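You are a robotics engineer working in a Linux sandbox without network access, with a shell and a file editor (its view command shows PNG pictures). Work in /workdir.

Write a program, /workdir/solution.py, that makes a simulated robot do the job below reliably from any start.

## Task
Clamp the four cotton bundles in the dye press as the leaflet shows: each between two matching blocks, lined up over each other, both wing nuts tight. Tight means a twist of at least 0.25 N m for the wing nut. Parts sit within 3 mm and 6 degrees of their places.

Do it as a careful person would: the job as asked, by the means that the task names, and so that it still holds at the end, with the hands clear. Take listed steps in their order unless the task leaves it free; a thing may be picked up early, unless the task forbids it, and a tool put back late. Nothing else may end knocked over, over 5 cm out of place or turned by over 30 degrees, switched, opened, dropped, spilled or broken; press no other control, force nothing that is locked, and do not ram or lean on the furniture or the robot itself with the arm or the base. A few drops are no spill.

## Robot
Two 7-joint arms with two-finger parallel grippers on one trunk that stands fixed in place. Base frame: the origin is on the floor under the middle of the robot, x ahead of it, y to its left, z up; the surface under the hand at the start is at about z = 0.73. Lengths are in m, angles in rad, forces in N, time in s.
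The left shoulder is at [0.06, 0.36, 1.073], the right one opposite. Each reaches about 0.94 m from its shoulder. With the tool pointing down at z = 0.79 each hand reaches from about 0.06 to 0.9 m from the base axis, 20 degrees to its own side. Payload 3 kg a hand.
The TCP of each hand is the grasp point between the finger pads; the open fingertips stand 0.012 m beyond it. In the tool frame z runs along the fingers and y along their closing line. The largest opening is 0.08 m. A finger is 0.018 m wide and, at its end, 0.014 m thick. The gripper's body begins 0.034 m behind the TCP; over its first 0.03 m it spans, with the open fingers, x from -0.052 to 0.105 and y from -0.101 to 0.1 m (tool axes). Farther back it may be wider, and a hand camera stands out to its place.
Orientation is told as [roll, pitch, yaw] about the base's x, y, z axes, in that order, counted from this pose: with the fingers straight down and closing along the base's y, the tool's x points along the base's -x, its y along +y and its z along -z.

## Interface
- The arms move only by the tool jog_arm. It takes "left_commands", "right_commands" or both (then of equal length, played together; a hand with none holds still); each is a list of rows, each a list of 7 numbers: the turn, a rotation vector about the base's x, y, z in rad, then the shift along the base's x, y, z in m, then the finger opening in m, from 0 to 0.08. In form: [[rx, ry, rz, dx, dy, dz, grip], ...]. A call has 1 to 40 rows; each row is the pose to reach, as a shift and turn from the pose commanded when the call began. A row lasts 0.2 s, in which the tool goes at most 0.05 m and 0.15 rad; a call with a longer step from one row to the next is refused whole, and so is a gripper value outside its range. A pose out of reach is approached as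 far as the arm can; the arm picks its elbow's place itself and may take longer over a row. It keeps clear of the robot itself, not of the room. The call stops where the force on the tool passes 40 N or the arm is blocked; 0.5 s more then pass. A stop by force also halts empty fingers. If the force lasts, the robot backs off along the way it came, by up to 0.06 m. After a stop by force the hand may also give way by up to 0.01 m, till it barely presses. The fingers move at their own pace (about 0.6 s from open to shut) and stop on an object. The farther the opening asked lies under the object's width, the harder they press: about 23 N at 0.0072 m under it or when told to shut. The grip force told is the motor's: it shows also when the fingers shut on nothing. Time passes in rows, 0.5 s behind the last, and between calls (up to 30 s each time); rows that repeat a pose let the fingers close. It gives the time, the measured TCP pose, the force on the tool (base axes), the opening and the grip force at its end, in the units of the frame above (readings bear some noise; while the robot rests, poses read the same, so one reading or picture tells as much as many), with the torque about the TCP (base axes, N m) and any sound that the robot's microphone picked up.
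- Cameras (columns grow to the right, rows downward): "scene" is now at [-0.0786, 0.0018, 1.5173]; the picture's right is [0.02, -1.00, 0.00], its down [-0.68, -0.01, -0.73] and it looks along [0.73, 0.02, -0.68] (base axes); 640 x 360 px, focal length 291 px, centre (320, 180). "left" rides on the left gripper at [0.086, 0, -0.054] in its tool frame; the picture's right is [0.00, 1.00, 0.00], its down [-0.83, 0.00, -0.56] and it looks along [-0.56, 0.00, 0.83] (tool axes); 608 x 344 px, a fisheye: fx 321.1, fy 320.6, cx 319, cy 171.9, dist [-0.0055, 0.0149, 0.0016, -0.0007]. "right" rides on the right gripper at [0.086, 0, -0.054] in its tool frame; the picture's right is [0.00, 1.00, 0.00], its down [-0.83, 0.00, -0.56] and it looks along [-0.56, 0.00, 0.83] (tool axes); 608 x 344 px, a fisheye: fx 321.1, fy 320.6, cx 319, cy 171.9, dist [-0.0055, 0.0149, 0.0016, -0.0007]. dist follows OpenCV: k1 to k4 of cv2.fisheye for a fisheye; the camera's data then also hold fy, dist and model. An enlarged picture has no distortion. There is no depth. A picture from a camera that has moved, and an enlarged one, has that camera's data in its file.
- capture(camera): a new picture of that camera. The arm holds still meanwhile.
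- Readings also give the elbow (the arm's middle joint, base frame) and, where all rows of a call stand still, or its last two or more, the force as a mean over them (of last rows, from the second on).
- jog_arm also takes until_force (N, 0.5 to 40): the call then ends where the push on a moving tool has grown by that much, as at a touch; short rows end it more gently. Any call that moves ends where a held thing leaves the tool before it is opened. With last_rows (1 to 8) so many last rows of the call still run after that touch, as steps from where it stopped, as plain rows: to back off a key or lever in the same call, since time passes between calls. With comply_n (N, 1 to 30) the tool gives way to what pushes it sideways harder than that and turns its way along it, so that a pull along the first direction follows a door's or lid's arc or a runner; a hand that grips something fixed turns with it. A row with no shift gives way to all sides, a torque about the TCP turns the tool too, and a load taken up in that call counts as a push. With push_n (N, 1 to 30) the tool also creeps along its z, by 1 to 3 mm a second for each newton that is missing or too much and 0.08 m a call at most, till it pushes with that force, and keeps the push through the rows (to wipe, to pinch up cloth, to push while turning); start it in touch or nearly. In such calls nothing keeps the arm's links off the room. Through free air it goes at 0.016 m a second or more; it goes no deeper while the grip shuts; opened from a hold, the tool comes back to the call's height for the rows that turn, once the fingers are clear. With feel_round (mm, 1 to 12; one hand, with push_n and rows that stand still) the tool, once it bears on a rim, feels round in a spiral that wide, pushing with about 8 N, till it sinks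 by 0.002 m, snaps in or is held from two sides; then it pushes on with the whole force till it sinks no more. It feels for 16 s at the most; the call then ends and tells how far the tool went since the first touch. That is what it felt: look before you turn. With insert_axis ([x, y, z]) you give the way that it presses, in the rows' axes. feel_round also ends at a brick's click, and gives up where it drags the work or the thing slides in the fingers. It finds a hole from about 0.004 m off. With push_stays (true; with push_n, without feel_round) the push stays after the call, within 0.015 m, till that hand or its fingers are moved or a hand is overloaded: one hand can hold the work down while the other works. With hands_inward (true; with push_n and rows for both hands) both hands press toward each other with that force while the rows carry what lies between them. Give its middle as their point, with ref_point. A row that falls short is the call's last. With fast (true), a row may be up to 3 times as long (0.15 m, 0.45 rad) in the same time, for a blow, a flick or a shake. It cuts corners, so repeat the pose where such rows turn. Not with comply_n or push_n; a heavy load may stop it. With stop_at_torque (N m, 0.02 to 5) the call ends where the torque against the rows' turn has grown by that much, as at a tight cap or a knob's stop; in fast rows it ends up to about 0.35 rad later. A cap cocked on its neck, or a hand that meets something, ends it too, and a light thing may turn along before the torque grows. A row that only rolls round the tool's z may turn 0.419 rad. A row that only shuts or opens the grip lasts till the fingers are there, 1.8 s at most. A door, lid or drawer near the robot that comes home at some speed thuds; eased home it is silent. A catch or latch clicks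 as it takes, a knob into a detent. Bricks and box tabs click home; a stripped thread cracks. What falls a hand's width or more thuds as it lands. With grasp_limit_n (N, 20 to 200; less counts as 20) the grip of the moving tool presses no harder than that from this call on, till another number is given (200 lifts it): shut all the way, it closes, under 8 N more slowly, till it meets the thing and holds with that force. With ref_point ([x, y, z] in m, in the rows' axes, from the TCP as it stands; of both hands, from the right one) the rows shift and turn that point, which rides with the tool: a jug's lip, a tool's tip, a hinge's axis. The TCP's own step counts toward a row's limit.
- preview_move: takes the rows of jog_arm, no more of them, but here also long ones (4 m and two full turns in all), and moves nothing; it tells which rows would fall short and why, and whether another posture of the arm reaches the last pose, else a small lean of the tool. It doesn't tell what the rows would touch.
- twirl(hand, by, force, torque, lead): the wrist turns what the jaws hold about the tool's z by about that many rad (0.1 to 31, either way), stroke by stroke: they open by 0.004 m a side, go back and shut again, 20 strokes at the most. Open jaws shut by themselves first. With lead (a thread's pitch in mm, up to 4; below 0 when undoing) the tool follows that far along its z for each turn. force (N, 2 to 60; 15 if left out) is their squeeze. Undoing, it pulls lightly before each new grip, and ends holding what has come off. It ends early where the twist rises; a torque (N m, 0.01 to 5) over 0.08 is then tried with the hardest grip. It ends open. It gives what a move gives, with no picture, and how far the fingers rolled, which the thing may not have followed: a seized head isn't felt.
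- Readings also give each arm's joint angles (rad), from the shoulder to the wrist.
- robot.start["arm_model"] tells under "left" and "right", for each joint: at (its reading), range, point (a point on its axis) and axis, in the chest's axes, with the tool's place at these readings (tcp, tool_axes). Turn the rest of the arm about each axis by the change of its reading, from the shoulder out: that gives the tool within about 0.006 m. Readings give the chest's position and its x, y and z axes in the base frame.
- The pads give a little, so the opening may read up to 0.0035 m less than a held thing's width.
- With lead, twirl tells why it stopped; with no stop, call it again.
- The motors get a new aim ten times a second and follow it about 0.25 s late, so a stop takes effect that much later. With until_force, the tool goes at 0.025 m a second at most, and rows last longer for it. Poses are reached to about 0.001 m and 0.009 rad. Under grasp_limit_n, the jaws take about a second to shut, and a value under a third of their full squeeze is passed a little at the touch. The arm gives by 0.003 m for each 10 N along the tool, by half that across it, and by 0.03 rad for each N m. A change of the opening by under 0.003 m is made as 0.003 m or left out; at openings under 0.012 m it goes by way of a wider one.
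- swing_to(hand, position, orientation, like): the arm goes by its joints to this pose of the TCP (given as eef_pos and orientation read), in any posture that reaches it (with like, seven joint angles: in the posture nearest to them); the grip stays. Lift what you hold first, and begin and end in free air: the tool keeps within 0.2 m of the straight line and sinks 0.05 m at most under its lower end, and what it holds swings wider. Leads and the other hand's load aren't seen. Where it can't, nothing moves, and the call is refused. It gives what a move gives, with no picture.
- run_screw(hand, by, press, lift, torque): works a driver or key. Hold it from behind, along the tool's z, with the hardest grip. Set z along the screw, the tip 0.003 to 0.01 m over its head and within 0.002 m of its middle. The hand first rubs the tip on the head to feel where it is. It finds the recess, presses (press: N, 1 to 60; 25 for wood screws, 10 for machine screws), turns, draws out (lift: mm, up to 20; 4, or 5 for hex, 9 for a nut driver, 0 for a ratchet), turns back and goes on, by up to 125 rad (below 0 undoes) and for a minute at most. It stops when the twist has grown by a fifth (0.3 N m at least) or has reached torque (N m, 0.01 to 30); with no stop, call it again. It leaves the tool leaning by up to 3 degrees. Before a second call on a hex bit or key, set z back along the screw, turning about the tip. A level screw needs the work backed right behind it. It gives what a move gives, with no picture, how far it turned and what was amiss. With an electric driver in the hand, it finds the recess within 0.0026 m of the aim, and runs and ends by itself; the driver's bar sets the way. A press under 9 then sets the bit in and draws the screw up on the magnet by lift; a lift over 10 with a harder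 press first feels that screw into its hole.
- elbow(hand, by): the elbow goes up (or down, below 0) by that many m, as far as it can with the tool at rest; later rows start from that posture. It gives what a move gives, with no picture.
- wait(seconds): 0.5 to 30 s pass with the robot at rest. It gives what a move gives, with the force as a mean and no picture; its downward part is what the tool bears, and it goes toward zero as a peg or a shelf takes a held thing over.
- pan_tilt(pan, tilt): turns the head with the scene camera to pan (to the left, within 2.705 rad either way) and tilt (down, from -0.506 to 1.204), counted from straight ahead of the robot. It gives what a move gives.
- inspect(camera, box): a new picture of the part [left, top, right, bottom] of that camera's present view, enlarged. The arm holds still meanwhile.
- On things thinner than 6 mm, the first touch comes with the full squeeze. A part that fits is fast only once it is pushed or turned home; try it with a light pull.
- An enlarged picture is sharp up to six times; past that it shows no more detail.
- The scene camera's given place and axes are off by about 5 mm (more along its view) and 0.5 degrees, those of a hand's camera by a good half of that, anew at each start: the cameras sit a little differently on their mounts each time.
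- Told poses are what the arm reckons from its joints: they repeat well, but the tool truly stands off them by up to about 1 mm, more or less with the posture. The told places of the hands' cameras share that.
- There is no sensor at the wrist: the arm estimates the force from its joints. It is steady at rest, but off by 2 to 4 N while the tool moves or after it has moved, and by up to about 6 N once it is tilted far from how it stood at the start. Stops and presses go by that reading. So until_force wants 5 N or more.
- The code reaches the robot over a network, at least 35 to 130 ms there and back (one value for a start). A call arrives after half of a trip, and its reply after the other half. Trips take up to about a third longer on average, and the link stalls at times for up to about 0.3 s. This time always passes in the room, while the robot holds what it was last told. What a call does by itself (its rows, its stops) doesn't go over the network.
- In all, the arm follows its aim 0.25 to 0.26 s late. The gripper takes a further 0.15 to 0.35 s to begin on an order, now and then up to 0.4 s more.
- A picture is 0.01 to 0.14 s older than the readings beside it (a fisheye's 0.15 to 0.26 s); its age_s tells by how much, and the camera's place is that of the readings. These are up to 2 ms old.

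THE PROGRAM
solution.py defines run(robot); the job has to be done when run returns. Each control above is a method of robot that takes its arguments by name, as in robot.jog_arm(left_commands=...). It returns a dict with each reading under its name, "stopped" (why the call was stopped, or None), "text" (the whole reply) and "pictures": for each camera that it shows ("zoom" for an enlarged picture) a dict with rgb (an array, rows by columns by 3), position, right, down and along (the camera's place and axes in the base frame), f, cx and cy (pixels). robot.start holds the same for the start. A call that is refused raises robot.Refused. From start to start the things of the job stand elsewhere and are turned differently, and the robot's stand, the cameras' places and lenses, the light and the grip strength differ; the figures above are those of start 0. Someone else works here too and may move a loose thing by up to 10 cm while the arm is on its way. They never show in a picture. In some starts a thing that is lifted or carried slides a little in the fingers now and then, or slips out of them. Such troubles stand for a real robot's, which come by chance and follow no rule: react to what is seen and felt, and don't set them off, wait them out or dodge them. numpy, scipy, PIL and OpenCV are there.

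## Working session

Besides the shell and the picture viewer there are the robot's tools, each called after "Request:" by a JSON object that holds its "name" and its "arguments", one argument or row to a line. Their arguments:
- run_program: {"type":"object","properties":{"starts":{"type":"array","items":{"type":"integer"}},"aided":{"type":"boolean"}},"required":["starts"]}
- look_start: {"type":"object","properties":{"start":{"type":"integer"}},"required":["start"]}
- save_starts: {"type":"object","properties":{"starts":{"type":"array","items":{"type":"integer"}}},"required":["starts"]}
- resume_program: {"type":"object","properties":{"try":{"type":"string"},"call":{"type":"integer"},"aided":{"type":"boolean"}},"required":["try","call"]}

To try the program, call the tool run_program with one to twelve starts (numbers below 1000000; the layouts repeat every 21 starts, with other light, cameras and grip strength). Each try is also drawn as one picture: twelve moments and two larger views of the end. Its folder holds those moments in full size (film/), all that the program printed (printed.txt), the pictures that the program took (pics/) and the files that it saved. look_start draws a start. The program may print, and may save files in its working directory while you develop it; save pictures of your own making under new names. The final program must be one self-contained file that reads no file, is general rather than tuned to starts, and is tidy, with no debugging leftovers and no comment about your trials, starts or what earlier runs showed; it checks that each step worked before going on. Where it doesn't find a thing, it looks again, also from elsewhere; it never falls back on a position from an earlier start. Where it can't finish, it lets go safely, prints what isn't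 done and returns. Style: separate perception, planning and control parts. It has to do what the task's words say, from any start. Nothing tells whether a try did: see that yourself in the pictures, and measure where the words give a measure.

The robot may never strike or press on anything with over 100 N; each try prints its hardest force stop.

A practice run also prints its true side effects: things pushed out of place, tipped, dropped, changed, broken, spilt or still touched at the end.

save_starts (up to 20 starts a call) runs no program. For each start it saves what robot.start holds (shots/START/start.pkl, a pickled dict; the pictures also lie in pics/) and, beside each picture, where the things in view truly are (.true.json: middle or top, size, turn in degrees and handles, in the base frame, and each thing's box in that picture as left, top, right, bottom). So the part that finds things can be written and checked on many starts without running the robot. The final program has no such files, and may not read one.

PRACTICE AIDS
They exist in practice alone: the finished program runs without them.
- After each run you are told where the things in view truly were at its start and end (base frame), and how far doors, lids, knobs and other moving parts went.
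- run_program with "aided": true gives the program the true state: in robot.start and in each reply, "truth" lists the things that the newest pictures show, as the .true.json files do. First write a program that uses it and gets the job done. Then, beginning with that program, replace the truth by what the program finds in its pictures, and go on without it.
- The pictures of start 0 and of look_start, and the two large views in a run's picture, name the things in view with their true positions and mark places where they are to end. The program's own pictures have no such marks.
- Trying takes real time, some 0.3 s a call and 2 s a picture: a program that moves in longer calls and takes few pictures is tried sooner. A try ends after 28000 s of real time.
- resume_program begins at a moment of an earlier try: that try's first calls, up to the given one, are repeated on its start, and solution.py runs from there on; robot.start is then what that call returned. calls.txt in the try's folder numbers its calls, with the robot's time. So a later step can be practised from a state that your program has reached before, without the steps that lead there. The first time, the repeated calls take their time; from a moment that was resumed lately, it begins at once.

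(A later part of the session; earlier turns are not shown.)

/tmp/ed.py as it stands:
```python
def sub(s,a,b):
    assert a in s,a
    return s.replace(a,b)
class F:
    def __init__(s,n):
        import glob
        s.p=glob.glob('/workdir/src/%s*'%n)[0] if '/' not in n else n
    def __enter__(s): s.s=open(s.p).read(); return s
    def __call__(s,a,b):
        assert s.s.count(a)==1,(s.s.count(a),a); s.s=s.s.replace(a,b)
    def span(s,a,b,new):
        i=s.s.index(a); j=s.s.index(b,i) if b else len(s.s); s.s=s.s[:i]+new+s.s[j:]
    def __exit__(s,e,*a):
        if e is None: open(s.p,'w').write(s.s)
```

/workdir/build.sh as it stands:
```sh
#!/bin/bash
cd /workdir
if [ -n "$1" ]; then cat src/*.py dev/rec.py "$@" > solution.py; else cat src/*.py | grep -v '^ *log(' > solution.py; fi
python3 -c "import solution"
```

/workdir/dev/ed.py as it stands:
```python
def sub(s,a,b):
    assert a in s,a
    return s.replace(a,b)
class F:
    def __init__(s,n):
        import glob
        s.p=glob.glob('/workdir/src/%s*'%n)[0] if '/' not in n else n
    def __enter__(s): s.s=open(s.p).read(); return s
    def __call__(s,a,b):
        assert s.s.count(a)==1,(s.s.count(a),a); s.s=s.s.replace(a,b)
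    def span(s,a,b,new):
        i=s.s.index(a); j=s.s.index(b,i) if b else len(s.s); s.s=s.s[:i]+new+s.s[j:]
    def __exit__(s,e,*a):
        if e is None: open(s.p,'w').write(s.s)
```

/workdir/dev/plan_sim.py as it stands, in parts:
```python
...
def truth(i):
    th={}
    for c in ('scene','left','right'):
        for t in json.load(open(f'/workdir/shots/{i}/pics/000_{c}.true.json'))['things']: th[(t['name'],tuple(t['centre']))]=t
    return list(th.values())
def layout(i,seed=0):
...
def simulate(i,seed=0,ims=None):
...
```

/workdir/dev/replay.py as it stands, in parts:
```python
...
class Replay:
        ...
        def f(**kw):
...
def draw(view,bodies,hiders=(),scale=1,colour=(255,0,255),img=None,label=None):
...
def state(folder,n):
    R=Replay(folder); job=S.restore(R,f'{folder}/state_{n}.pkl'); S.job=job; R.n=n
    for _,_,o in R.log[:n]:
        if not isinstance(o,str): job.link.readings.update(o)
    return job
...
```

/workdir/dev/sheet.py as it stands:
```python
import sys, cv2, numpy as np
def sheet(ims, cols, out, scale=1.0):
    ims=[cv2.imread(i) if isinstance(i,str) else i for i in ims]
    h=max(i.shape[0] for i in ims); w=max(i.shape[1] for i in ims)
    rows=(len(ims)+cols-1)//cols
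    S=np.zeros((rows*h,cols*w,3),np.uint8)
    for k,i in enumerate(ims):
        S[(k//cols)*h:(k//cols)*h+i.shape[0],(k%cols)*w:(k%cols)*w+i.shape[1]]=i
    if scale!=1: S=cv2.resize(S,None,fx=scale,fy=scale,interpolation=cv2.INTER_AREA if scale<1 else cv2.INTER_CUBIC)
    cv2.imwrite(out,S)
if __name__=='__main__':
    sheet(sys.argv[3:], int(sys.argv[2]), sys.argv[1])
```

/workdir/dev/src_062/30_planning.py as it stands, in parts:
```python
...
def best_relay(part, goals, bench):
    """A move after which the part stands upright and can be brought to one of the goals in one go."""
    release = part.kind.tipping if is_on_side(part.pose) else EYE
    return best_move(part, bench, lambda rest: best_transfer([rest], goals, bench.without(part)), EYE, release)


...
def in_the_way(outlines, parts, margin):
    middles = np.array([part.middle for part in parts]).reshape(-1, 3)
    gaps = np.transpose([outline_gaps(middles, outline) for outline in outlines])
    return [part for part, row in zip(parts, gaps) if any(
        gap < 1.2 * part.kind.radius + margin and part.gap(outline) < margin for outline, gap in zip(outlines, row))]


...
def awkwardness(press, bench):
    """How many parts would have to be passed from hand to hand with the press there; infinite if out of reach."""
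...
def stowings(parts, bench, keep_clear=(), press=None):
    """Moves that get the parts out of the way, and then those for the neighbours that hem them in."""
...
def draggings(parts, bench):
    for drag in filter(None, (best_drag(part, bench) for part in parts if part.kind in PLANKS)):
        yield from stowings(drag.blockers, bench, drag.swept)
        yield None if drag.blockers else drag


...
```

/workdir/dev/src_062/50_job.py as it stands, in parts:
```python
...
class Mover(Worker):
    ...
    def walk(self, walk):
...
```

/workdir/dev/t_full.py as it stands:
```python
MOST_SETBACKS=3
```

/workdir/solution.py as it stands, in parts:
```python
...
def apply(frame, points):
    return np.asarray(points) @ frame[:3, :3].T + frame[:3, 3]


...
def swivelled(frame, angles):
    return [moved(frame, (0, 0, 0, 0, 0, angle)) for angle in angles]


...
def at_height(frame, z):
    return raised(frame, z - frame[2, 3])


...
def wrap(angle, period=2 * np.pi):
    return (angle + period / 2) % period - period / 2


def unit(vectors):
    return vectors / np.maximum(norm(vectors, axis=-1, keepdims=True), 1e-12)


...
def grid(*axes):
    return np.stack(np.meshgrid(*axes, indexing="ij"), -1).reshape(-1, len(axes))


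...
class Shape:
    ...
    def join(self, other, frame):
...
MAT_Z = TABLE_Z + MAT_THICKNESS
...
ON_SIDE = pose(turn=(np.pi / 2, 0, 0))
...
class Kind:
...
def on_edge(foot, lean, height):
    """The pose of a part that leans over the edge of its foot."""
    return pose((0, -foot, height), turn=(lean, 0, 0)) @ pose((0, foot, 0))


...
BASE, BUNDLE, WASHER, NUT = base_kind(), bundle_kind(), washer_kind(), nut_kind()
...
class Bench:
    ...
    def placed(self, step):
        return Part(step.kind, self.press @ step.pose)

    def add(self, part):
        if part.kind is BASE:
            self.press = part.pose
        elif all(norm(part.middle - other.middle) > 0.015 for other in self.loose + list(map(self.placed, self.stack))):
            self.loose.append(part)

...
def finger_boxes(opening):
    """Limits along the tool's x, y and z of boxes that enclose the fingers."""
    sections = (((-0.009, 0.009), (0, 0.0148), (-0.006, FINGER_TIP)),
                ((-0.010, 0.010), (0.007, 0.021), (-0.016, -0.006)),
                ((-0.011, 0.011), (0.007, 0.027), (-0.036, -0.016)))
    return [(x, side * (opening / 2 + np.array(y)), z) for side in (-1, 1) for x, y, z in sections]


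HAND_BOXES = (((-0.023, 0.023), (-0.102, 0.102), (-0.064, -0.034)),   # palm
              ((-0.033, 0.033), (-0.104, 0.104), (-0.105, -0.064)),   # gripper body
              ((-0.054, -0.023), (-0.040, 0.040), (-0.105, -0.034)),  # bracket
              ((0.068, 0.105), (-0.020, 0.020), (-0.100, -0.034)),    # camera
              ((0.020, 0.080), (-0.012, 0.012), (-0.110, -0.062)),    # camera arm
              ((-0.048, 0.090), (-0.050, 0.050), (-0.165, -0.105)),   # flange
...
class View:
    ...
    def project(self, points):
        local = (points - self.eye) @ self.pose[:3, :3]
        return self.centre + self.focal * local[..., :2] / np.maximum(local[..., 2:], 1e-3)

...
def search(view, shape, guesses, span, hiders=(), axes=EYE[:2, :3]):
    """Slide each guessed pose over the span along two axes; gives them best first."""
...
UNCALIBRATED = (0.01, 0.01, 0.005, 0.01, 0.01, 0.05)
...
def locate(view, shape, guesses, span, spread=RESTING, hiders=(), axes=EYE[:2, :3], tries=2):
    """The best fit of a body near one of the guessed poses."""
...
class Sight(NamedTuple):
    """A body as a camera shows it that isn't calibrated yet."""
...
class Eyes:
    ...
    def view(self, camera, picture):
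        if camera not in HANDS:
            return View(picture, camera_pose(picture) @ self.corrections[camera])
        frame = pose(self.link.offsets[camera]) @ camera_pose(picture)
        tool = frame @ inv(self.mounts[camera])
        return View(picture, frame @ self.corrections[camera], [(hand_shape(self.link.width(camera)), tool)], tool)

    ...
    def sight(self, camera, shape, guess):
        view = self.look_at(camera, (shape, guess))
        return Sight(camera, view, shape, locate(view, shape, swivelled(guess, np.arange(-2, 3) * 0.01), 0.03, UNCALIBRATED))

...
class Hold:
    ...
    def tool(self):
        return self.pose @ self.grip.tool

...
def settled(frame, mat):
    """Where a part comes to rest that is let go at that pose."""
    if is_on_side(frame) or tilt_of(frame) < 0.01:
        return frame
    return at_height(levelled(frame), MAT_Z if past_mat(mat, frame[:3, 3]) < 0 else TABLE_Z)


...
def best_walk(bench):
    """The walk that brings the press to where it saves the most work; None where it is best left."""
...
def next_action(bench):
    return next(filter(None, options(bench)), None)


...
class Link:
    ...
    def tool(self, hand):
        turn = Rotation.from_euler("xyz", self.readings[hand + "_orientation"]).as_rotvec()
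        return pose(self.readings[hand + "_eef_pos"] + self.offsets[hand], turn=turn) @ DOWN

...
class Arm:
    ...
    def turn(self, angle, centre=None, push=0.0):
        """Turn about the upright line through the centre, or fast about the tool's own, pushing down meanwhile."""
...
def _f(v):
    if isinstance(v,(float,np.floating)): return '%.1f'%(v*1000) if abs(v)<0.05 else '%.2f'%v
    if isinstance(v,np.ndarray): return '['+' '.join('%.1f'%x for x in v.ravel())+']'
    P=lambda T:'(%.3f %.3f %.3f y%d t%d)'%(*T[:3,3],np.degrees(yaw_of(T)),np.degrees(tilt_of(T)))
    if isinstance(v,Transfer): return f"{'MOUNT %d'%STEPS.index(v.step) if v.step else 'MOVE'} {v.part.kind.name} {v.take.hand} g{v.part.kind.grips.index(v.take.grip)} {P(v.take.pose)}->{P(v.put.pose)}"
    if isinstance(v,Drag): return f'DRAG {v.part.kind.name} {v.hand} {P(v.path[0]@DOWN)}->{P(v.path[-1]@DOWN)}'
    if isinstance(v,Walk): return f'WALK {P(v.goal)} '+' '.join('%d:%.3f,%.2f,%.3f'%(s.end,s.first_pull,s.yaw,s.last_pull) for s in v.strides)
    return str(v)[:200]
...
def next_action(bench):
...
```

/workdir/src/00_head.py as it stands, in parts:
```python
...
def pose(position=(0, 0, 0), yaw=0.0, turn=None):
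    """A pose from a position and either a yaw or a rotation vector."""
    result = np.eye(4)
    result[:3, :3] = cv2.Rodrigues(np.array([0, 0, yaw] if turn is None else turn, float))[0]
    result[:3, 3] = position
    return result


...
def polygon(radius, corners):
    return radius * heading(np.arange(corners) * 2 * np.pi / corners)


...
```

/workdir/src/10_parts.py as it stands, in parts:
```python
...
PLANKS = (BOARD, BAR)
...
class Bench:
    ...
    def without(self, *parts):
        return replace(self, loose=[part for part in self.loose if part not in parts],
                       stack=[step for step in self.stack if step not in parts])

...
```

Request:
{"name": "run_program", "arguments": {
  "starts": [85,91]
}}

```text
start 85: the program ran to its end; ended at 1090 s after 705 calls; force stops 0; side effects: none; picture: runs/063_start85/film.png
truly, at the start (base frame, m): press base middle [0.72, 0.054, 0.817], turned -90.0 degrees; middle board middle [0.778, 0.355, 0.745], turned -90.0 degrees; clamp bar middle [0.782, -0.245, 0.746], turned -90.0 degrees; triangle block middle [0.592, 0.302, 0.746], turned -90.0 degrees; triangle block middle [0.682, 0.223, 0.746], turned -120.0 degrees; cotton bundle middle [0.587, -0.187, 0.748], turned -96.0 degrees; hexagon block middle [0.677, 0.459, 0.746], turned -65.0 degrees; hexagon block middle [0.588, 0.38, 0.746], turned -95.0 degrees; cotton bundle middle [0.588, -0.287, 0.748], turned -92.0 degrees; round block middle [0.678, 0.303, 0.746], turned -40.0 degrees; round block middle [0.589, 0.224, 0.746], turned -70.0 degrees; cotton bundle middle [0.682, -0.186, 0.748], turned -88.0 degrees; square block middle [0.587, 0.458, 0.746], turned -15.0 degrees; square block middle [0.678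, 0.381, 0.746], turned -45.0 degrees; cotton bundle middle [0.683, -0.286, 0.748], turned -84.0 degrees; thick washer middle [0.637, -0.045, 0.743], turned 179.0 degrees
truly, at the end (base frame, m): press base middle [0.751, -0.05, 0.817], turned -74.0 degrees; middle board middle [0.752, -0.049, 0.813], turned -74.0 degrees; clamp bar middle [0.752, -0.049, 0.868], turned -74.0 degrees; triangle block middle [0.744, -0.009, 0.767], turned -74.0 degrees; triangle block middle [0.737, -0.007, 0.8], turned 46.0 degrees; cotton bundle middle [0.741, -0.01, 0.784], turned 16.0 degrees; hexagon block middle [0.762, -0.09, 0.8], turned -74.0 degrees; hexagon block middle [0.763, -0.09, 0.767], turned -74.0 degrees; cotton bundle middle [0.763, -0.09, 0.838], turned -74.0 degrees; round block middle [0.74, -0.01, 0.855], turned -24.0 degrees; round block middle [0.74, -0.009, 0.822], turned -54.0 degrees; cotton bundle middle [0.763, -0.09, 0.784], turned -74.0 degrees; square block middle [0.764, -0.089, 0.821], turned 16.0 degrees; square block middle [0.763, -0.089, 0.854], turned -74.0 degrees; cotton bundle middle [0.74, -0.009, 0.838], turned -74.0 degrees; thick washer middle [0.781, -0.154, 0.879], turned 115.0 degrees
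Looking again: the wing nut isn't where it was expected
forced 5 1
forced 12 1
forced 15 10
forced 17 0
UNDONE [] 18
cpu 33

start 91: the program ran to its end; ended at 554 s after 368 calls; force stops 0; side effects: none; picture: runs/063_start91/film.png
truly, at the start (base frame, m): press base middle [0.778, -0.004, 0.817], turned -89.0 degrees; middle board middle [0.831, 0.297, 0.745], turned -89.0 degrees; clamp bar middle [0.844, -0.302, 0.746], turned -89.0 degrees; triangle block middle [0.646, 0.242, 0.746], turned -89.0 degrees; triangle block middle [0.737, 0.164, 0.746], turned -119.0 degrees; cotton bundle middle [0.648, -0.247, 0.748], turned -95.0 degrees; hexagon block middle [0.729, 0.4, 0.746], turned -64.0 degrees; hexagon block middle [0.64, 0.32, 0.746], turned -94.0 degrees; cotton bundle middle [0.65, -0.347, 0.748], turned -91.0 degrees; round block middle [0.732, 0.244, 0.746], turned -39.0 degrees; round block middle [0.644, 0.164, 0.746], turned -69.0 degrees; cotton bundle middle [0.743, -0.245, 0.748], turned -87.0 degrees; square block middle [0.639, 0.398, 0.746], turned -14.0 degrees; square block middle [0.73, 0.322, 0.746], turned -44.0 degrees; cotton bundle middle [0.745, -0.345, 0.748], turned -83.0 degrees; thick washer middle [0.625, 0.063, 0.743], turned 145.0 degrees
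truly, at the end (base frame, m): press base middle [0.731, 0.047, 0.817], turned -92.0 degrees; middle board middle [0.731, 0.048, 0.813], turned -92.0 degrees; clamp bar middle [0.844, -0.302, 0.746], turned -89.0 degrees; triangle block middle [0.737, 0.089, 0.767], turned -92.0 degrees; triangle block middle [0.737, 0.088, 0.8], turned -92.0 degrees; cotton bundle middle [0.73, 0.005, 0.784], turned -92.0 degrees; hexagon block middle [0.73, 0.006, 0.8], turned -92.0 degrees; hexagon block middle [0.73, 0.005, 0.767], turned -92.0 degrees; cotton bundle middle [0.65, -0.347, 0.748], turned -91.0 degrees; round block middle [0.732, 0.09, 0.822], turned -55.0 degrees; round block middle [0.644, 0.164, 0.746], turned -69.0 degrees; cotton bundle middle [0.733, 0.089, 0.784], turned -92.0 degrees; square block middle [0.73, 0.005, 0.822], turned -1.0 degrees; square block middle [0.73, 0.322, 0.746], turned -44.0 degrees; cotton bundle middle [0.745, -0.345, 0.748], turned -83.0 degrees; thick washer middle [0.625, 0.063, 0.743], turned 145.0 degrees
forced 5 2
Looking again: no way to get the cotton bundle to its place
Looking again: no way to get the cotton bundle to its place
Looking again: no way to get the cotton bundle to its place
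Looking again: no way to get the cotton bundle to its place
UNDONE ['fitting a cotton bundle'] 9
cpu 36
```

```bash
cd /workdir; cat dev/plan_sim.py; tail -30 runs/063_start91/log.txt | cut -c1-150; ls runs/063_start91/state*; grep -B6 -A3 TROUBLE runs/063_start85/log.txt | cut -c1-160
```

```text
import sys,json,time,numpy as np,cv2
sys.path.insert(0,'/workdir'); sys.path.insert(0,'/workdir/dev')
from solution import *
from sheet import sheet
np.set_printoptions(precision=3,suppress=True,linewidth=200)
K={k.name:k for k in BLOCKS+(BOARD,BAR,BUNDLE)}
def truth(i):
    th={}
    for c in ('scene','left','right'):
        for t in json.load(open(f'/workdir/shots/{i}/pics/000_{c}.true.json'))['things']: th[(t['name'],tuple(t['centre']))]=t
    return list(th.values())
def layout(i,seed=0):
    rng=np.random.default_rng(i*100+seed)
    th=truth(i if i<10 else int(rng.integers(10)))
    P=lambda t:pose((*t['centre'][:2],MAT_Z),np.radians(t['yaw']))
    loose=[Part(K[t['name']],P(t)) for t in th if t['name'] in K]
    press=P(th[0]); a,b=loose[0].pose,loose[1].pose
    mat=pose((a+b)[:3,3]/2,yaw_of(a)+np.pi/2)@pose((-0.095,0,0))
    if i>=10:
        T=pose((rng.uniform(0.63,0.855),rng.uniform(-0.06,0.06),MAT_Z),rng.uniform(-.03,.03))@inv(mat)
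        mat,press=T@mat,T@press
        for p in loose: p.pose=T@p.pose
    bench=Bench(mat,press,[],loose)
    for k in (WASHER,WASHER,NUT,NUT):
        while True:
            p=Part(k,mat@pose((rng.uniform(-0.17,-0.03) if k is WASHER else rng.uniform(-0.13,-0.09),rng.uniform(-0.16,0.14 if k is WASHER else 0.03),0),rng.uniform(-3.14,3.14))@(NUT.lying if k is NUT and rng.random()<0.6 else EYE))
            if min(o.gap(p.footprint) for o in [bench.base,*bench.loose])>0.003 and p.gap(bench.base.footprint)>0: break
        bench.loose.append(p)
    return bench
def draw(bench,extra=(),label=''):
    im=np.full((300,520,3),255,np.uint8); c=bench.mat[:2,3]
    px=lambda o:np.c_[260-(o[:,1]-c[1])*520,150-(o[:,0]-c[0])*520].round().astype(np.int32)
    cv2.polylines(im,[px(apply(bench.mat,with_z(rectangle(*MAT_SIZE),0)))],True,(0,150,0))
    for o in extra: cv2.polylines(im,[px(o)],True,(255,200,200))
    for p in [bench.base,*bench.loose]: cv2.polylines(im,[px(p.footprint)],True,(0,0,200) if p.kind in(NUT,WASHER) else (0,0,0))
    cv2.putText(im,label,(4,16),0,0.5,(0,0,0)); return im
def simulate(i,seed=0,ims=None):
    b=layout(i,seed); out=[]; T=[]; p0=b.press.copy()
    if ims is not None: ims.append(draw(b,label=str(i)))
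    for n in range(70):
        if not b.to_do: break
        t=time.time(); a=next_action(b); T.append(time.time()-t)
        if a is None: out.append('STUCK '+b.to_do[0].kind.name); break
        if isinstance(a,Walk):
            for s in a.strides: b.press=s.poses(b.press)[-1]
            out.append('WALK(%.3f,%.3f,%d)'%(*b.press[:2,3],np.degrees(yaw_of(b.press))))
            if ims is not None: ims.append(draw(b,a.swept,'walk'))
        elif isinstance(a,Drag): 
            way=(a.path[-1]-a.path[0])[:3,3]*[1,1,0]; end=np.sign(apply(inv(a.part.pose),a.path[0][:3,3])[0])
            a.part.pose=[*trailing(a.part.pose,end,way,TRAILS[0])][-1]; out.append('DRAG-%s%d'%(a.part.kind.name[:3],norm(way)*1000))
            if ims is not None: ims.append(draw(b,a.swept,'drag'))
        elif a.step: b.loose.remove(a.part); b.stack.append(a.step); out.append(a.take.hand[0].upper())
        else:
            a.part.pose=settled(a.put.pose,b.mat); out.append('(%s:%s%s)'%(a.take.hand[0],a.part.kind.name[:3],'' if a.take.grip.is_firm else '*'))
    if ims is not None and b.to_do: ims.append(draw(b,label='stuck'))
    print(i,p0[:2,3],'%d'%np.degrees(yaw_of(p0)),'n',len(out),'t %.0f/%.0f'%(max(T),sum(T)),' '.join(out),flush=True)
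    return b
if __name__=='__main__':
    ims=[]
    for i in eval(sys.argv[1]): simulate(i,0,ims)
    sheet(ims,4,'/tmp/s.png')
327 seen 1.00/90 [0.1 -0.5 -0.0] [0.0 -0.0 0.0]
330 width -1.0
332 seen 1.00/63 [0.5 0.0 0.0] [0.0 0.0 -0.6]
332 seen 1.00/63 [-0.0 0.2 0.2] [0.4 0.2 -0.2]
336 held 1.00/63 [0.0 -0.3 -0.2] [0.1 -0.1 0.4]
336 press 0.98/110 [-0.1 -0.1 -0.2] [0.0 0.0 -0.0]
339 held 1.00/63 [0.1 -0.3 -0.2] [0.0 -0.2 0.7]
339 press 0.93/90 [0.4 -0.2 -0.1] [0.0 -0.0 0.0]
341 lowered 0.6 [-0.5 -0.5 1.5]
345 top 0.98/65 [0.9 -0.7 -0.1] [-0.1 -0.1 0.5]
345 ACTION None
345 TROUBLE no way to get the cotton bundle to its place 
350 whole press 0.98/842 [0.7 0.6 -0.2] [-0.0 -0.0 0.0]
351 press 0.94/286 [-0.2 -0.2 0.2] [-0.0 -0.0 -0.0]
351 top 0.99/315 [0.2 0.4 -0.0] [-0.1 -0.0 0.0]
351 top 1.00/46 [1.0 -0.2 0.0] [0.1 0.1 0.8]
354 ACTION None
354 TROUBLE no way to get the cotton bundle to its place 
357 whole press 0.98/842 [0.3 0.1 -0.2] [-0.0 -0.0 0.0]
358 press 0.95/286 [-0.3 -0.1 0.1] [-0.0 -0.0 -0.0]
358 top 0.99/316 [0.1 0.4 -0.0] [-0.1 -0.0 0.0]
358 top 1.00/46 [0.9 -0.2 0.0] [0.1 0.1 0.7]
361 ACTION None
361 TROUBLE no way to get the cotton bundle to its place 
364 whole press 0.98/842 [0.5 -0.2 -0.1] [-0.0 -0.0 0.0]
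365 press 0.95/286 [-0.3 -0.1 0.2] [0.0 -0.0 -0.0]
365 top 0.99/316 [0.1 0.4 -0.0] [-0.1 -0.0 0.0]
365 top 1.00/46 [1.0 -0.3 0.0] [0.1 0.1 0.8]
368 ACTION None
368 TROUBLE no way to get the cotton bundle to its place 
runs/063_start91/state_112.pkl
runs/063_start91/state_143.pkl
runs/063_start91/state_164.pkl
runs/063_start91/state_186.pkl
runs/063_start91/state_206.pkl
runs/063_start91/state_225.pkl
runs/063_start91/state_245.pkl
runs/063_start91/state_260.pkl
runs/063_start91/state_278.pkl
runs/063_start91/state_303.pkl
runs/063_start91/state_324.pkl
runs/063_start91/state_34.pkl
runs/063_start91/state_345.pkl
runs/063_start91/state_354.pkl
runs/063_start91/state_361.pkl
runs/063_start91/state_368.pkl
runs/063_start91/state_52.pkl
runs/063_start91/state_72.pkl
runs/063_start91/state_92.pkl
60 seen 1.00/57 [-0.3 -0.0 0.2] [0.0 0.1 0.0]
64 held 0.95/58 [-0.3 0.0 0.2] [0.0 0.1 -0.0]
70 seen 1.00/88 [0.3 -0.1 0.0] [0.0 -0.0 0.0]
70 ACTION MOVE wing nut left g11 (0.590 -0.057 0.747 y-154 t89)->(0.587 -0.050 0.747 y-150 t90)
73 seen 0.18/159 [-0.4 -9.0 0.0] [-7.2 14.3 -2.1]
73 seen 0.22/126 [1.2 -7.5 2.5] [-11.3 13.1 -0.2]
73 TROUBLE the wing nut isn't where it was expected 
78 whole press 0.98/532 [-0.1 0.2 -0.0] [-0.0 0.0 -0.0]
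79 press 0.99/532 [0.0 -0.1 -0.3] [-0.0 0.0 0.0]
83 scene wing nut 0.81/161 [544.3 -11.0 746.8] [46.1 -109.6 -120.3]
```

```bash
cd /workdir && ./build.sh dev/t_full.py && cat > /tmp/d.py <<'EOF'
import sys
sys.path.insert(0,'/workdir/dev')
from replay import state,S
from plan_sim import *
job=state('runs/063_start91',345); b=job.bench
print(awkwardness(b.press,b))
cv2.imwrite('/tmp/s.png',cv2.resize(draw(b),None,fx=2,fy=2))
EOF
python3 /tmp/d.py; (time python3 dev/plan_sim.py 'range(10,40)' | cut -c1-230) 2>&1
```

```text
1
Still running in the background as job /tmp/bash_jobs.1000/3303ae1b943d (pid 3310).
```

View /tmp/s.png

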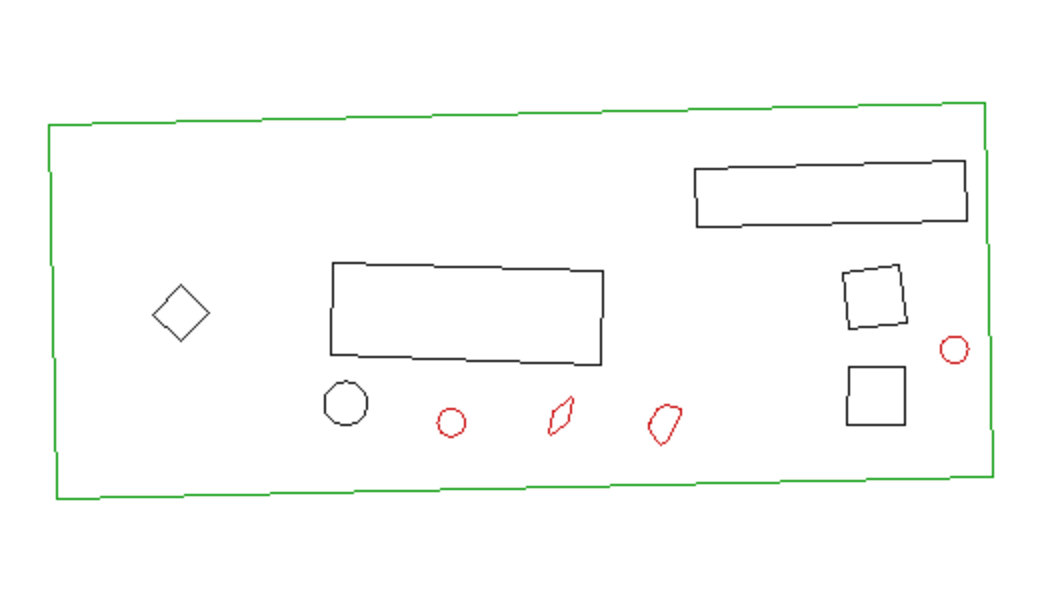

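```bash
cat /tmp/bash_jobs.1000/3303ae1b943d/stdout | awk '{s=$0; sub(/ t [0-9]+\/[0-9]+ .*/,"",s); w=gsub(/WALK/,"WALK"); d=gsub(/DRAG/,"DRAG"); match($0,/ t [0-9]+\/[0-9]+/); t=substr($0,RSTART,RLENGTH); print s,t,"walks",w,"drags",d, ($0~/STUCK/? $0:"")}'
```

```text
1  walks 0 drags 0 
10 [ 0.801 -0.004] -91 n 30  t 7/36 walks 1 drags 2 
11 [0.716 0.026] -91 n 20  t 0/3 walks 0 drags 0 
12 [0.685 0.02 ] -91 n 19  t 0/3 walks 0 drags 0 
13 [0.686 0.048] -91 n 20  t 0/3 walks 0 drags 0 
14 [ 0.907 -0.018] 179 n 25  t 4/55 walks 4 drags 0 
15 [ 0.684 -0.006] -89 n 19  t 0/3 walks 0 drags 0 
16 [ 0.89  -0.027] -90 n 18  t 3/30 walks 1 drags 0 16 [ 0.89  -0.027] -90 n 18 t 3/30 (l:rou) (r:was*) (r:was) (r:win) (l:win*) (l:hex*) (l:rou*) (l:tri*) (l:squ*) WALK(0.730,0.000,-90) (r:cot*) L L R R L L STUCK middle board
17 [0.848 0.043] 177 n 29  t 5/31 walks 1 drags 2 
18 [0.776 0.003] -89 n 24  t 3/15 walks 1 drags 0 
19 [0.812 0.015] -89 n 27  t 7/28 walks 1 drags 2 
20 [ 0.813 -0.057] -89 n 30  t 7/45 walks 1 drags 2 
21 [0.896 0.003] 173 n 28  t 4/33 walks 3 drags 1 21 [0.896 0.003] 173 n 28 t 4/33 (l:tri*) (l:rou) WALK(0.782,0.095,150) (r:win*) WALK(0.763,0.043,127) (r:was) (r:was) (r:win*) (r:win*) WALK(0.710,-0.030,90) L L R R L L (l:rou) (l:squ) (l:squ) DRAG-mid152 L L L R R L L STUCK cla
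22 [0.73  0.014] 179 n 22  t 4/14 walks 1 drags 0 
23 [0.8   0.009] -89 n 25  t 4/17 walks 1 drags 2 
24 [0.745 0.031] -88 n 23  t 1/5 walks 0 drags 0 
25 [0.767 0.031] -89 n 24  t 3/18 walks 1 drags 0 
26 [ 0.835 -0.059] -91 n 32  t 7/57 walks 1 drags 2 
27 [ 0.754 -0.03 ] -88 n 23  t 3/14 walks 1 drags 0 
28 [0.864 0.043] -90 n 29  t 7/41 walks 1 drags 2 
29 [ 0.721 -0.041] -90 n 22  t 3/16 walks 0 drags 0 
30 [ 0.739 -0.011] -91 n 22  t 3/14 walks 0 drags 0 
31 [0.745 0.016] -88 n 23  t 1/5 walks 0 drags 0 
32 [0.766 0.023] -90 n 22  t 4/15 walks 1 drags 0 
33 [ 0.836 -0.018] -90 n 29  t 7/50 walks 1 drags 2 
34 [ 0.722 -0.005] 174 n 24  t 4/18 walks 1 drags 0 
35 [0.853 0.007] -88 n 70  t 8/172 walks 0 drags 0 
36 [0.785 0.01 ] -91 n 26  t 4/20 walks 1 drags 1 
37 [ 0.877 -0.003] -88 n 25  t 5/31 walks 1 drags 1 37 [ 0.877 -0.003] -88 n 25 t 5/31 (r:was) (r:was) (l:win*) (r:win*) (r:cot*) WALK(0.710,-0.030,-90) L (l:tri*) L R R L L (l:rou) (l:squ) (l:squ) DRAG-mid162 L L L R R L L STUCK clamp bar
38 [0.824 0.008] -90 n 30  t 7/37 walks 1 drags 2 
39 [0.857 0.038] -91 n 30  t 7/43 walks 1 drags 2 
  walks 0 drags 0 
real	14m33.040s  walks 0 drags 0 
user	14m15.247s  walks 0 drags 0 
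sys	0m9.450s  walks 0 drags 0 
```

```bash
cd /workdir; grep '^35 ' /tmp/bash_jobs.1000/3303ae1b943d/stdout; cat > /tmp/d.py <<'EOF'
import sys
sys.path.insert(0,'/workdir/dev')
from plan_sim import *
import solution as S
for i in range(10):
    t=truth(i); print(i,t[0]['centre'][:2],t[0]['yaw'],t[1]['centre'][:2],t[2]['centre'][:2])
b=layout(35); ims=[]
for n in range(12):
    w=best_walk(b); a=next_action(b); print(S._f(a),'|',S._f(w),[p.kind.name[:3] for p in w.blockers],'%.1f'%w.cost)
    ims.append(draw(b,w.swept,str(n)))
    if not isinstance(a,Transfer): break
    a.part.pose=settled(a.put.pose,b.mat)
sheet(ims[-6:],3,'/tmp/s.png')
EOF
python3 /tmp/d.py
```

```text
35 [0.853 0.007] -88 n 70 t 8/172 (l:was) (l:rou) (l:was) (r:win*) (r:win) (r:cot) (r:cot) (r:cot) (r:cot) (r:cot) (r:cot) (r:cot) (r:cot) (r:cot) (r:cot) (r:cot) (r:cot) (r:cot) (r:cot) (r:cot) (r:cot) (r:cot) (r:cot) (r:cot) (r:
0 [0.794, 0.054] 177.0 [0.841, 0.314] [0.829, -0.286]
1 [0.72, 0.054] -90.0 [0.778, 0.355] [0.782, -0.245]
2 [0.864, 0.025] -90.0 [0.923, 0.325] [0.924, -0.275]
3 [0.777, -0.035] -90.0 [0.837, 0.265] [0.836, -0.335]
4 [0.83, -0.04] -90.0 [0.888, 0.26] [0.891, -0.34]
5 [0.673, -0.042] -90.0 [0.732, 0.258] [0.734, -0.342]
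6 [0.872, -0.006] -90.0 [0.934, 0.294] [0.929, -0.306]
7 [0.778, -0.004] -89.0 [0.831, 0.298] [0.845, -0.302]
8 [0.717, -0.037] -89.0 [0.774, 0.264] [0.78, -0.336]
9 [0.79, 0.024] 174.0 [0.827, 0.294] [0.838, -0.306]
MOVE washer left g0 (0.688 0.085 0.739 y75 t0)->(0.695 0.485 0.730 y75 t0) | WALK (0.710 -0.030 0.739 y-90 t0) -1:0.007,-0.98,0.000 1:0.000,-1.57,0.000 ['was', 'was', 'win', 'win'] 11.1
MOVE round block left g0 (0.720 0.176 0.739 y156 t0)->(0.757 0.203 0.739 y150 t0) | WALK (0.700 0.030 0.739 y-90 t0) 1:0.026,-2.19,0.000 -1:0.000,-1.57,0.000 ['rou', 'was', 'win'] 9.7
MOVE washer left g0 (0.751 0.130 0.739 y-127 t0)->(0.752 0.486 0.730 y-120 t0) | WALK (0.700 0.030 0.739 y-90 t0) 1:0.026,-2.19,0.000 -1:0.000,-1.57,0.000 ['was', 'win'] 7.9
MOVE wing nut right g11 (0.712 -0.034 0.747 y160 t90)->(0.716 -0.427 0.747 y149 t90) | WALK (0.710 0.030 0.739 y-89 t0) 1:0.019,-2.15,0.000 -1:0.000,-1.57,0.000 ['win'] 6.2
MOVE wing nut right g0 (0.694 -0.120 0.739 y-13 t0)->(0.748 -0.482 0.730 y0 t0) | WALK (0.690 0.000 0.739 y-89 t0) 1:0.064,-2.24,0.000 -1:0.000,-1.57,0.000 ['cla', 'win'] 12.9
MOVE cotton bundle right g0 (0.817 -0.233 0.739 y-176 t0)->(0.742 -0.135 0.739 y180 t0) | WALK (0.690 0.000 0.739 y-89 t0) 1:0.064,-2.24,0.000 -1:0.000,-1.57,0.000 ['cla'] 11.0
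MOVE cotton bundle right g0 (0.742 -0.135 0.739 y180 t0)->(0.810 -0.247 0.739 y180 t0) | WALK (0.690 0.000 0.739 y-89 t0) 1:0.064,-2.24,0.000 -1:0.000,-1.57,0.000 ['cla', 'cot'] 13.6
MOVE cotton bundle right g0 (0.810 -0.247 0.739 y180 t0)->(0.742 -0.135 0.739 y180 t0) | WALK (0.690 0.000 0.739 y-89 t0) 1:0.064,-2.24,0.000 -1:0.000,-1.57,0.000 ['cla'] 11.0
MOVE cotton bundle right g0 (0.742 -0.135 0.739 y180 t0)->(0.810 -0.247 0.739 y180 t0) | WALK (0.690 0.000 0.739 y-89 t0) 1:0.064,-2.24,0.000 -1:0.000,-1.57,0.000 ['cla', 'cot'] 13.6
MOVE cotton bundle right g0 (0.810 -0.247 0.739 y180 t0)->(0.742 -0.135 0.739 y180 t0) | WALK (0.690 0.000 0.739 y-89 t0) 1:0.064,-2.24,0.000 -1:0.000,-1.57,0.000 ['cla'] 11.0
MOVE cotton bundle right g0 (0.742 -0.135 0.739 y180 t0)->(0.810 -0.247 0.739 y180 t0) | WALK (0.690 0.000 0.739 y-89 t0) 1:0.064,-2.24,0.000 -1:0.000,-1.57,0.000 ['cla', 'cot'] 13.6
MOVE cotton bundle right g0 (0.810 -0.247 0.739 y180 t0)->(0.742 -0.135 0.739 y180 t0) | WALK (0.690 0.000 0.739 y-89 t0) 1:0.064,-2.24,0.000 -1:0.000,-1.57,0.000 ['cla'] 11.0
```

```bash
cd /workdir && PYTHONPATH=dev python3 - <<'EOF'
from ed import F
with F('30') as f:
    f('''def draggings(parts, bench):
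    for drag in filter(None, (best_drag(part, bench) for part in parts if part.kind in PLANKS)):
        yield from stowings(drag.blockers, bench, drag.swept)
        yield None if drag.blockers else drag
''','''def draggings(parts, bench, keep_clear=(), press=None):
    for drag in filter(None, (best_drag(part, bench) for part in parts if part.kind in PLANKS)):
        yield from stowings(drag.blockers, bench, [*keep_clear, *drag.swept], press)
        yield None if drag.blockers else drag


def clearings(part, goals, bench):
    """Moves that make room for passing a part from hand to hand."""
    others = bench.without(part).loose
    relay = best_relay(part, goals, bench.without(*others))
    if relay:
        room = polygon(part.kind.radius + 0.03, 12) + relay.put.pose[:2, 3]
        yield from stowings(in_the_way([room], others, 0.001), bench, [room])
''')
    f("yield from draggings(walk.blockers, bench)","yield from draggings(walk.blockers, bench, walk.swept, walk.goal)")
    f('''        yield from stowings(walk.blockers, bench, walk.swept, walk.goal)
        yield walk


''','''        yield from stowings(walk.blockers, bench, walk.swept, walk.goal)
        yield walk
    for part in parts:
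        yield from clearings(part, goals, bench)


''')
EOF
./build.sh dev/t_full.py
python3 - <<'EOF'
s=open('/workdir/dev/plan_sim.py').read()
s=s.replace("def simulate(i,seed=0,ims=None):\n    b=layout(i,seed);","def simulate(i,seed=0,ims=None,b=None):\n    b=b or layout(i,seed);")
open('/workdir/dev/plan_sim.py','w').write(s)
EOF
cat > /tmp/d.py <<'EOF'
import sys
sys.path.insert(0,'/workdir/dev')
from replay import state,S
from plan_sim import *
job=state('runs/063_start91',345); simulate(91,b=job.bench); simulate(35)
EOF
python3 /tmp/d.py
```

```text
91 [0.731 0.048] -91 n 12 t 2/3 (r:win*) (r:cot) L R L L R L R L (r:win*) R
35 [0.853 0.007] -88 n 31 t 8/39 (l:was) (l:rou) (l:was) (r:win*) (r:win) (r:win) WALK(0.690,0.000,-89) L L R R L L (l:rou) (l:rou) (l:squ) DRAG-mid103 L L L R R L L DRAG-cla116 R L L R (r:win*) R
```

```bash
cd /workdir; ./build.sh && wc solution.py && python3 -m pyflakes solution.py; python3 - <<'EOF'
import ast,re,collections
s=open('/workdir/solution.py').read(); t=ast.parse(s)
words=collections.Counter(re.findall(r'[A-Za-z_]\w*',s))
names=set()
for n in ast.walk(t):
    if isinstance(n,(ast.FunctionDef,ast.ClassDef)): names.add(n.name)
    if isinstance(n,ast.Name) and isinstance(n.ctx,ast.Store): names.add(n.id)
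    if isinstance(n,ast.Attribute) and isinstance(n.ctx,ast.Store): names.add(n.attr)
    if isinstance(n,ast.alias): names.add(n.asname or n.name)
loads=collections.Counter([n.id for n in ast.walk(t) if isinstance(n,ast.Name) and isinstance(n.ctx,ast.Load)]+[n.attr for n in ast.walk(t) if isinstance(n,ast.Attribute) and isinstance(n.ctx,ast.Load)])
print('unused',[n for n in names if not loads[n]])
attr=collections.Counter(n.attr for n in ast.walk(t) if isinstance(n,ast.Attribute))
for c in ast.walk(t):
    if isinstance(c,ast.ClassDef):
        for f in c.body:
            if isinstance(f,ast.FunctionDef) and not attr[f.name] and f.name!='__init__': print('unused method',c.name,f.name)
for f in ast.walk(t):
    if isinstance(f,ast.FunctionDef):
        used={n.id for n in ast.walk(f) if isinstance(n,ast.Name) and isinstance(n.ctx,ast.Load)}
        u=[a.arg for a in f.args.args if a.arg not in used and a.arg!='self']+[n.id for n in ast.walk(f) if isinstance(n,ast.Name) and isinstance(n.ctx,ast.Store) and n.id not in used and n.id!='_']
        if u: print(f.name,u)
print([(i+1,len(l)) for i,l in enumerate(s.split('\n')) if len(l)>120])
print([l for l in s.split('\n') if re.search(r'\b(trial|start \d|run \d|debug|TODO|pickle|open\()',l)])
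EOF
awk 'length>120{print FILENAME":"FNR": "$0}' src/*.py | cut -c1-170
```

```text
  2367  13075 109601 solution.py
unused ['_', '__init__', 'run']
unused method Arm force
[(363, 122), (551, 125), (802, 122), (813, 124), (936, 122), (990, 124), (1093, 125), (1156, 126), (1279, 122), (1289, 129), (1455, 123), (1950, 121), (2367, 121)]
[]
src/10_parts.py:127:     return Kind("washer", shape, outline, 0.008, 24, grips, pose((0, 0.004, 0.013)) @ ON_SIDE, on_edge(0.013, 0.9, 0.002))
src/10_parts.py:315: HAND_POINTS = np.concatenate([grid(*(np.linspace(*limits, 7) for limits in box)) for box in [*finger_boxes(0), *HAND_BOXES]])
src/20_perception.py:227:             best, least_error = pose((*middle, MAT_Z), wrap(np.radians(angle + 90 * (sides[0] > sides[1])), np.pi)), error
src/20_perception.py:238:         ledges += [(part.footprint, MAT_Z, part.kind.height) for part in [bench.base, *bench.loose] if part.kind is not NUT]
src/20_perception.py:361:     for ledge in [bench.base] + [bench.placed(step) for step in bench.stack if step in bench.tops or step.kind in PLANKS]:
src/20_perception.py:420:         guesses = [pose(shift) @ frame for frame in swivelled(at_height(before, MAT_Z), np.arange(-turns, turns + 1) * 0.04)
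src/20_perception.py:527:         return Sight(camera, view, shape, locate(view, shape, swivelled(guess, np.arange(-2, 3) * 0.01), 0.03, UNCALIBRATED))
src/20_perception.py:591:             pixels = [view.project(apply(seeming, shape.points[::9])) - view.project(apply(sight.fit.pose, shape.points[::9]))
src/30_planning.py:107:     gaps = np.maximum.reduce([np.abs(points[axis] - middles[:, axis, None]) - halves[:, axis, None] for axis in range(3)])
src/30_planning.py:117:     middles = wrist + grid(np.arange(0, 0.25, 0.03), (0, 0.03, 0.06, 0.09)) @ [unit(elbow - wrist), np.cross(ahead, tool[:3, 2])]
src/30_planning.py:283:             past.min() < 0 < past.max() or in_the_way(taken, [rest], 0.009) or in_the_way([rest.footprint], others, 0.009))
src/40_control.py:157:         """In one go: shut the fingers, turn clockwise and open them again; gives whether the torque stopped the turn."""
src/50_job.py:404:     print(f"Not done: {', '.join(undone)}." if undone else "Done: the bundles are clamped and both wing nuts are tight.")
python3.13: No module named pyflakes
```

```bash
cd /workdir && PYTHONPATH=dev python3 - <<'EOF'
from ed import F
with F('10') as f:
    f('''    return Kind("washer", shape, outline, 0.008, 24, grips, pose((0, 0.004, 0.013)) @ ON_SIDE, on_edge(0.013, 0.9, 0.002))
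''','''    lying = pose((0, 0.004, 0.013)) @ ON_SIDE
    return Kind("washer", shape, outline, 0.008, 24, grips, lying, on_edge(0.013, 0.9, 0.002))
''')
    f('''np.concatenate([grid(*(np.linspace(*limits, 7) for limits in box)) for box in [*finger_boxes(0), *HAND_BOXES]])''',
      '''np.concatenate([grid(*(np.linspace(*limits, 7) for limits in box))
                              for box in [*finger_boxes(0), *HAND_BOXES]])''')
with F('20') as f:
    f('''            best, least_error = pose((*middle, MAT_Z), wrap(np.radians(angle + 90 * (sides[0] > sides[1])), np.pi)), error
''','''            yaw = wrap(np.radians(angle + 90 * (sides[0] > sides[1])), np.pi)
            best, least_error = pose((*middle, MAT_Z), yaw), error
''')
    f('''part.kind.height) for part in [bench.base, *bench.loose] if part.kind is not NUT]''','''part.kind.height)
                   for part in [bench.base, *bench.loose] if part.kind is not NUT]''')
    f('''    fits = []
    for ledge in [bench.base] + [bench.placed(step) for step in bench.stack if step in bench.tops or step.kind in PLANKS]:
''','''    fits, bare = [], [step for step in bench.stack if step in bench.tops or step.kind in PLANKS]
    for ledge in [bench.base, *map(bench.placed, bare)]:
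''')
    f('''        guesses = [pose(shift) @ frame for frame in swivelled(at_height(before, MAT_Z), np.arange(-turns, turns + 1) * 0.04)
                   for shift in shifts]
''','''        frames = swivelled(at_height(before, MAT_Z), np.arange(-turns, turns + 1) * 0.04)
        guesses = [pose(shift) @ frame for frame in frames for shift in shifts]
''')
    f('''        return Sight(camera, view, shape, locate(view, shape, swivelled(guess, np.arange(-2, 3) * 0.01), 0.03, UNCALIBRATED))
''','''        guesses = swivelled(guess, np.arange(-2, 3) * 0.01)
        return Sight(camera, view, shape, locate(view, shape, guesses, 0.03, UNCALIBRATED))
''')
    f('''shape.points[::9])) - view.project(apply(sight.fit.pose''','''shape.points[::9]))
                      - view.project(apply(sight.fit.pose''')
with F('30') as f:
    f(''' - halves[:, axis, None] for axis in range(3)])''',''' - halves[:, axis, None]
                              for axis in range(3)])''')
    f('''    middles = wrist + grid(np.arange(0, 0.25, 0.03), (0, 0.03, 0.06, 0.09)) @ [unit(elbow - wrist), np.cross(ahead, tool[:3, 2])]
''','''    axes = [unit(elbow - wrist), np.cross(ahead, tool[:3, 2])]
    middles = wrist + grid(np.arange(0, 0.25, 0.03), (0, 0.03, 0.06, 0.09)) @ axes
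''')
    f('''in_the_way(taken, [rest], 0.009) or in_the_way([rest.footprint], others, 0.009))''','''in_the_way(taken, [rest], 0.009)
            or in_the_way([rest.footprint], others, 0.009))''')
with F('40') as f:
    f("In one go: shut the fingers, turn clockwise and open them again; gives whether the torque stopped the turn.","Shut the fingers, turn clockwise and open them, all in one go; gives whether the torque stopped the turn.")
    f('''    @property
    def force(self):
        return np.array(self.link.readings[self.hand + "_contact_force"])

''','')
with F('50') as f:
    f('''    print(f"Not done: {', '.join(undone)}." if undone else "Done: the bundles are clamped and both wing nuts are tight.")''',
'''    if undone:
        print(f"Not done: {', '.join(undone)}.")
    else:
        print("Done: the bundles are clamped and both wing nuts are tight.")''')
open('dev/rec.py','a').write('\nArm.force=property(lambda s:np.array(s.link.readings[s.hand+"_contact_force"]))\n')
EOF
./build.sh && awk 'length>120{print FNR": "$0}' solution.py; grep -n 'log(' solution.py; tail -c 300 solution.py
```

```text
785:    logs = np.log(rgb + 6)
ot):
    fitter = Fitter(robot)
    try:
        undone = work(fitter)
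    finally:
        with suppress(Trouble):
            fitter.clear_hands()
    if undone:
        print(f"Not done: {', '.join(undone)}.")
    else:
        print("Done: the bundles are clamped and both wing nuts are tight.")
```

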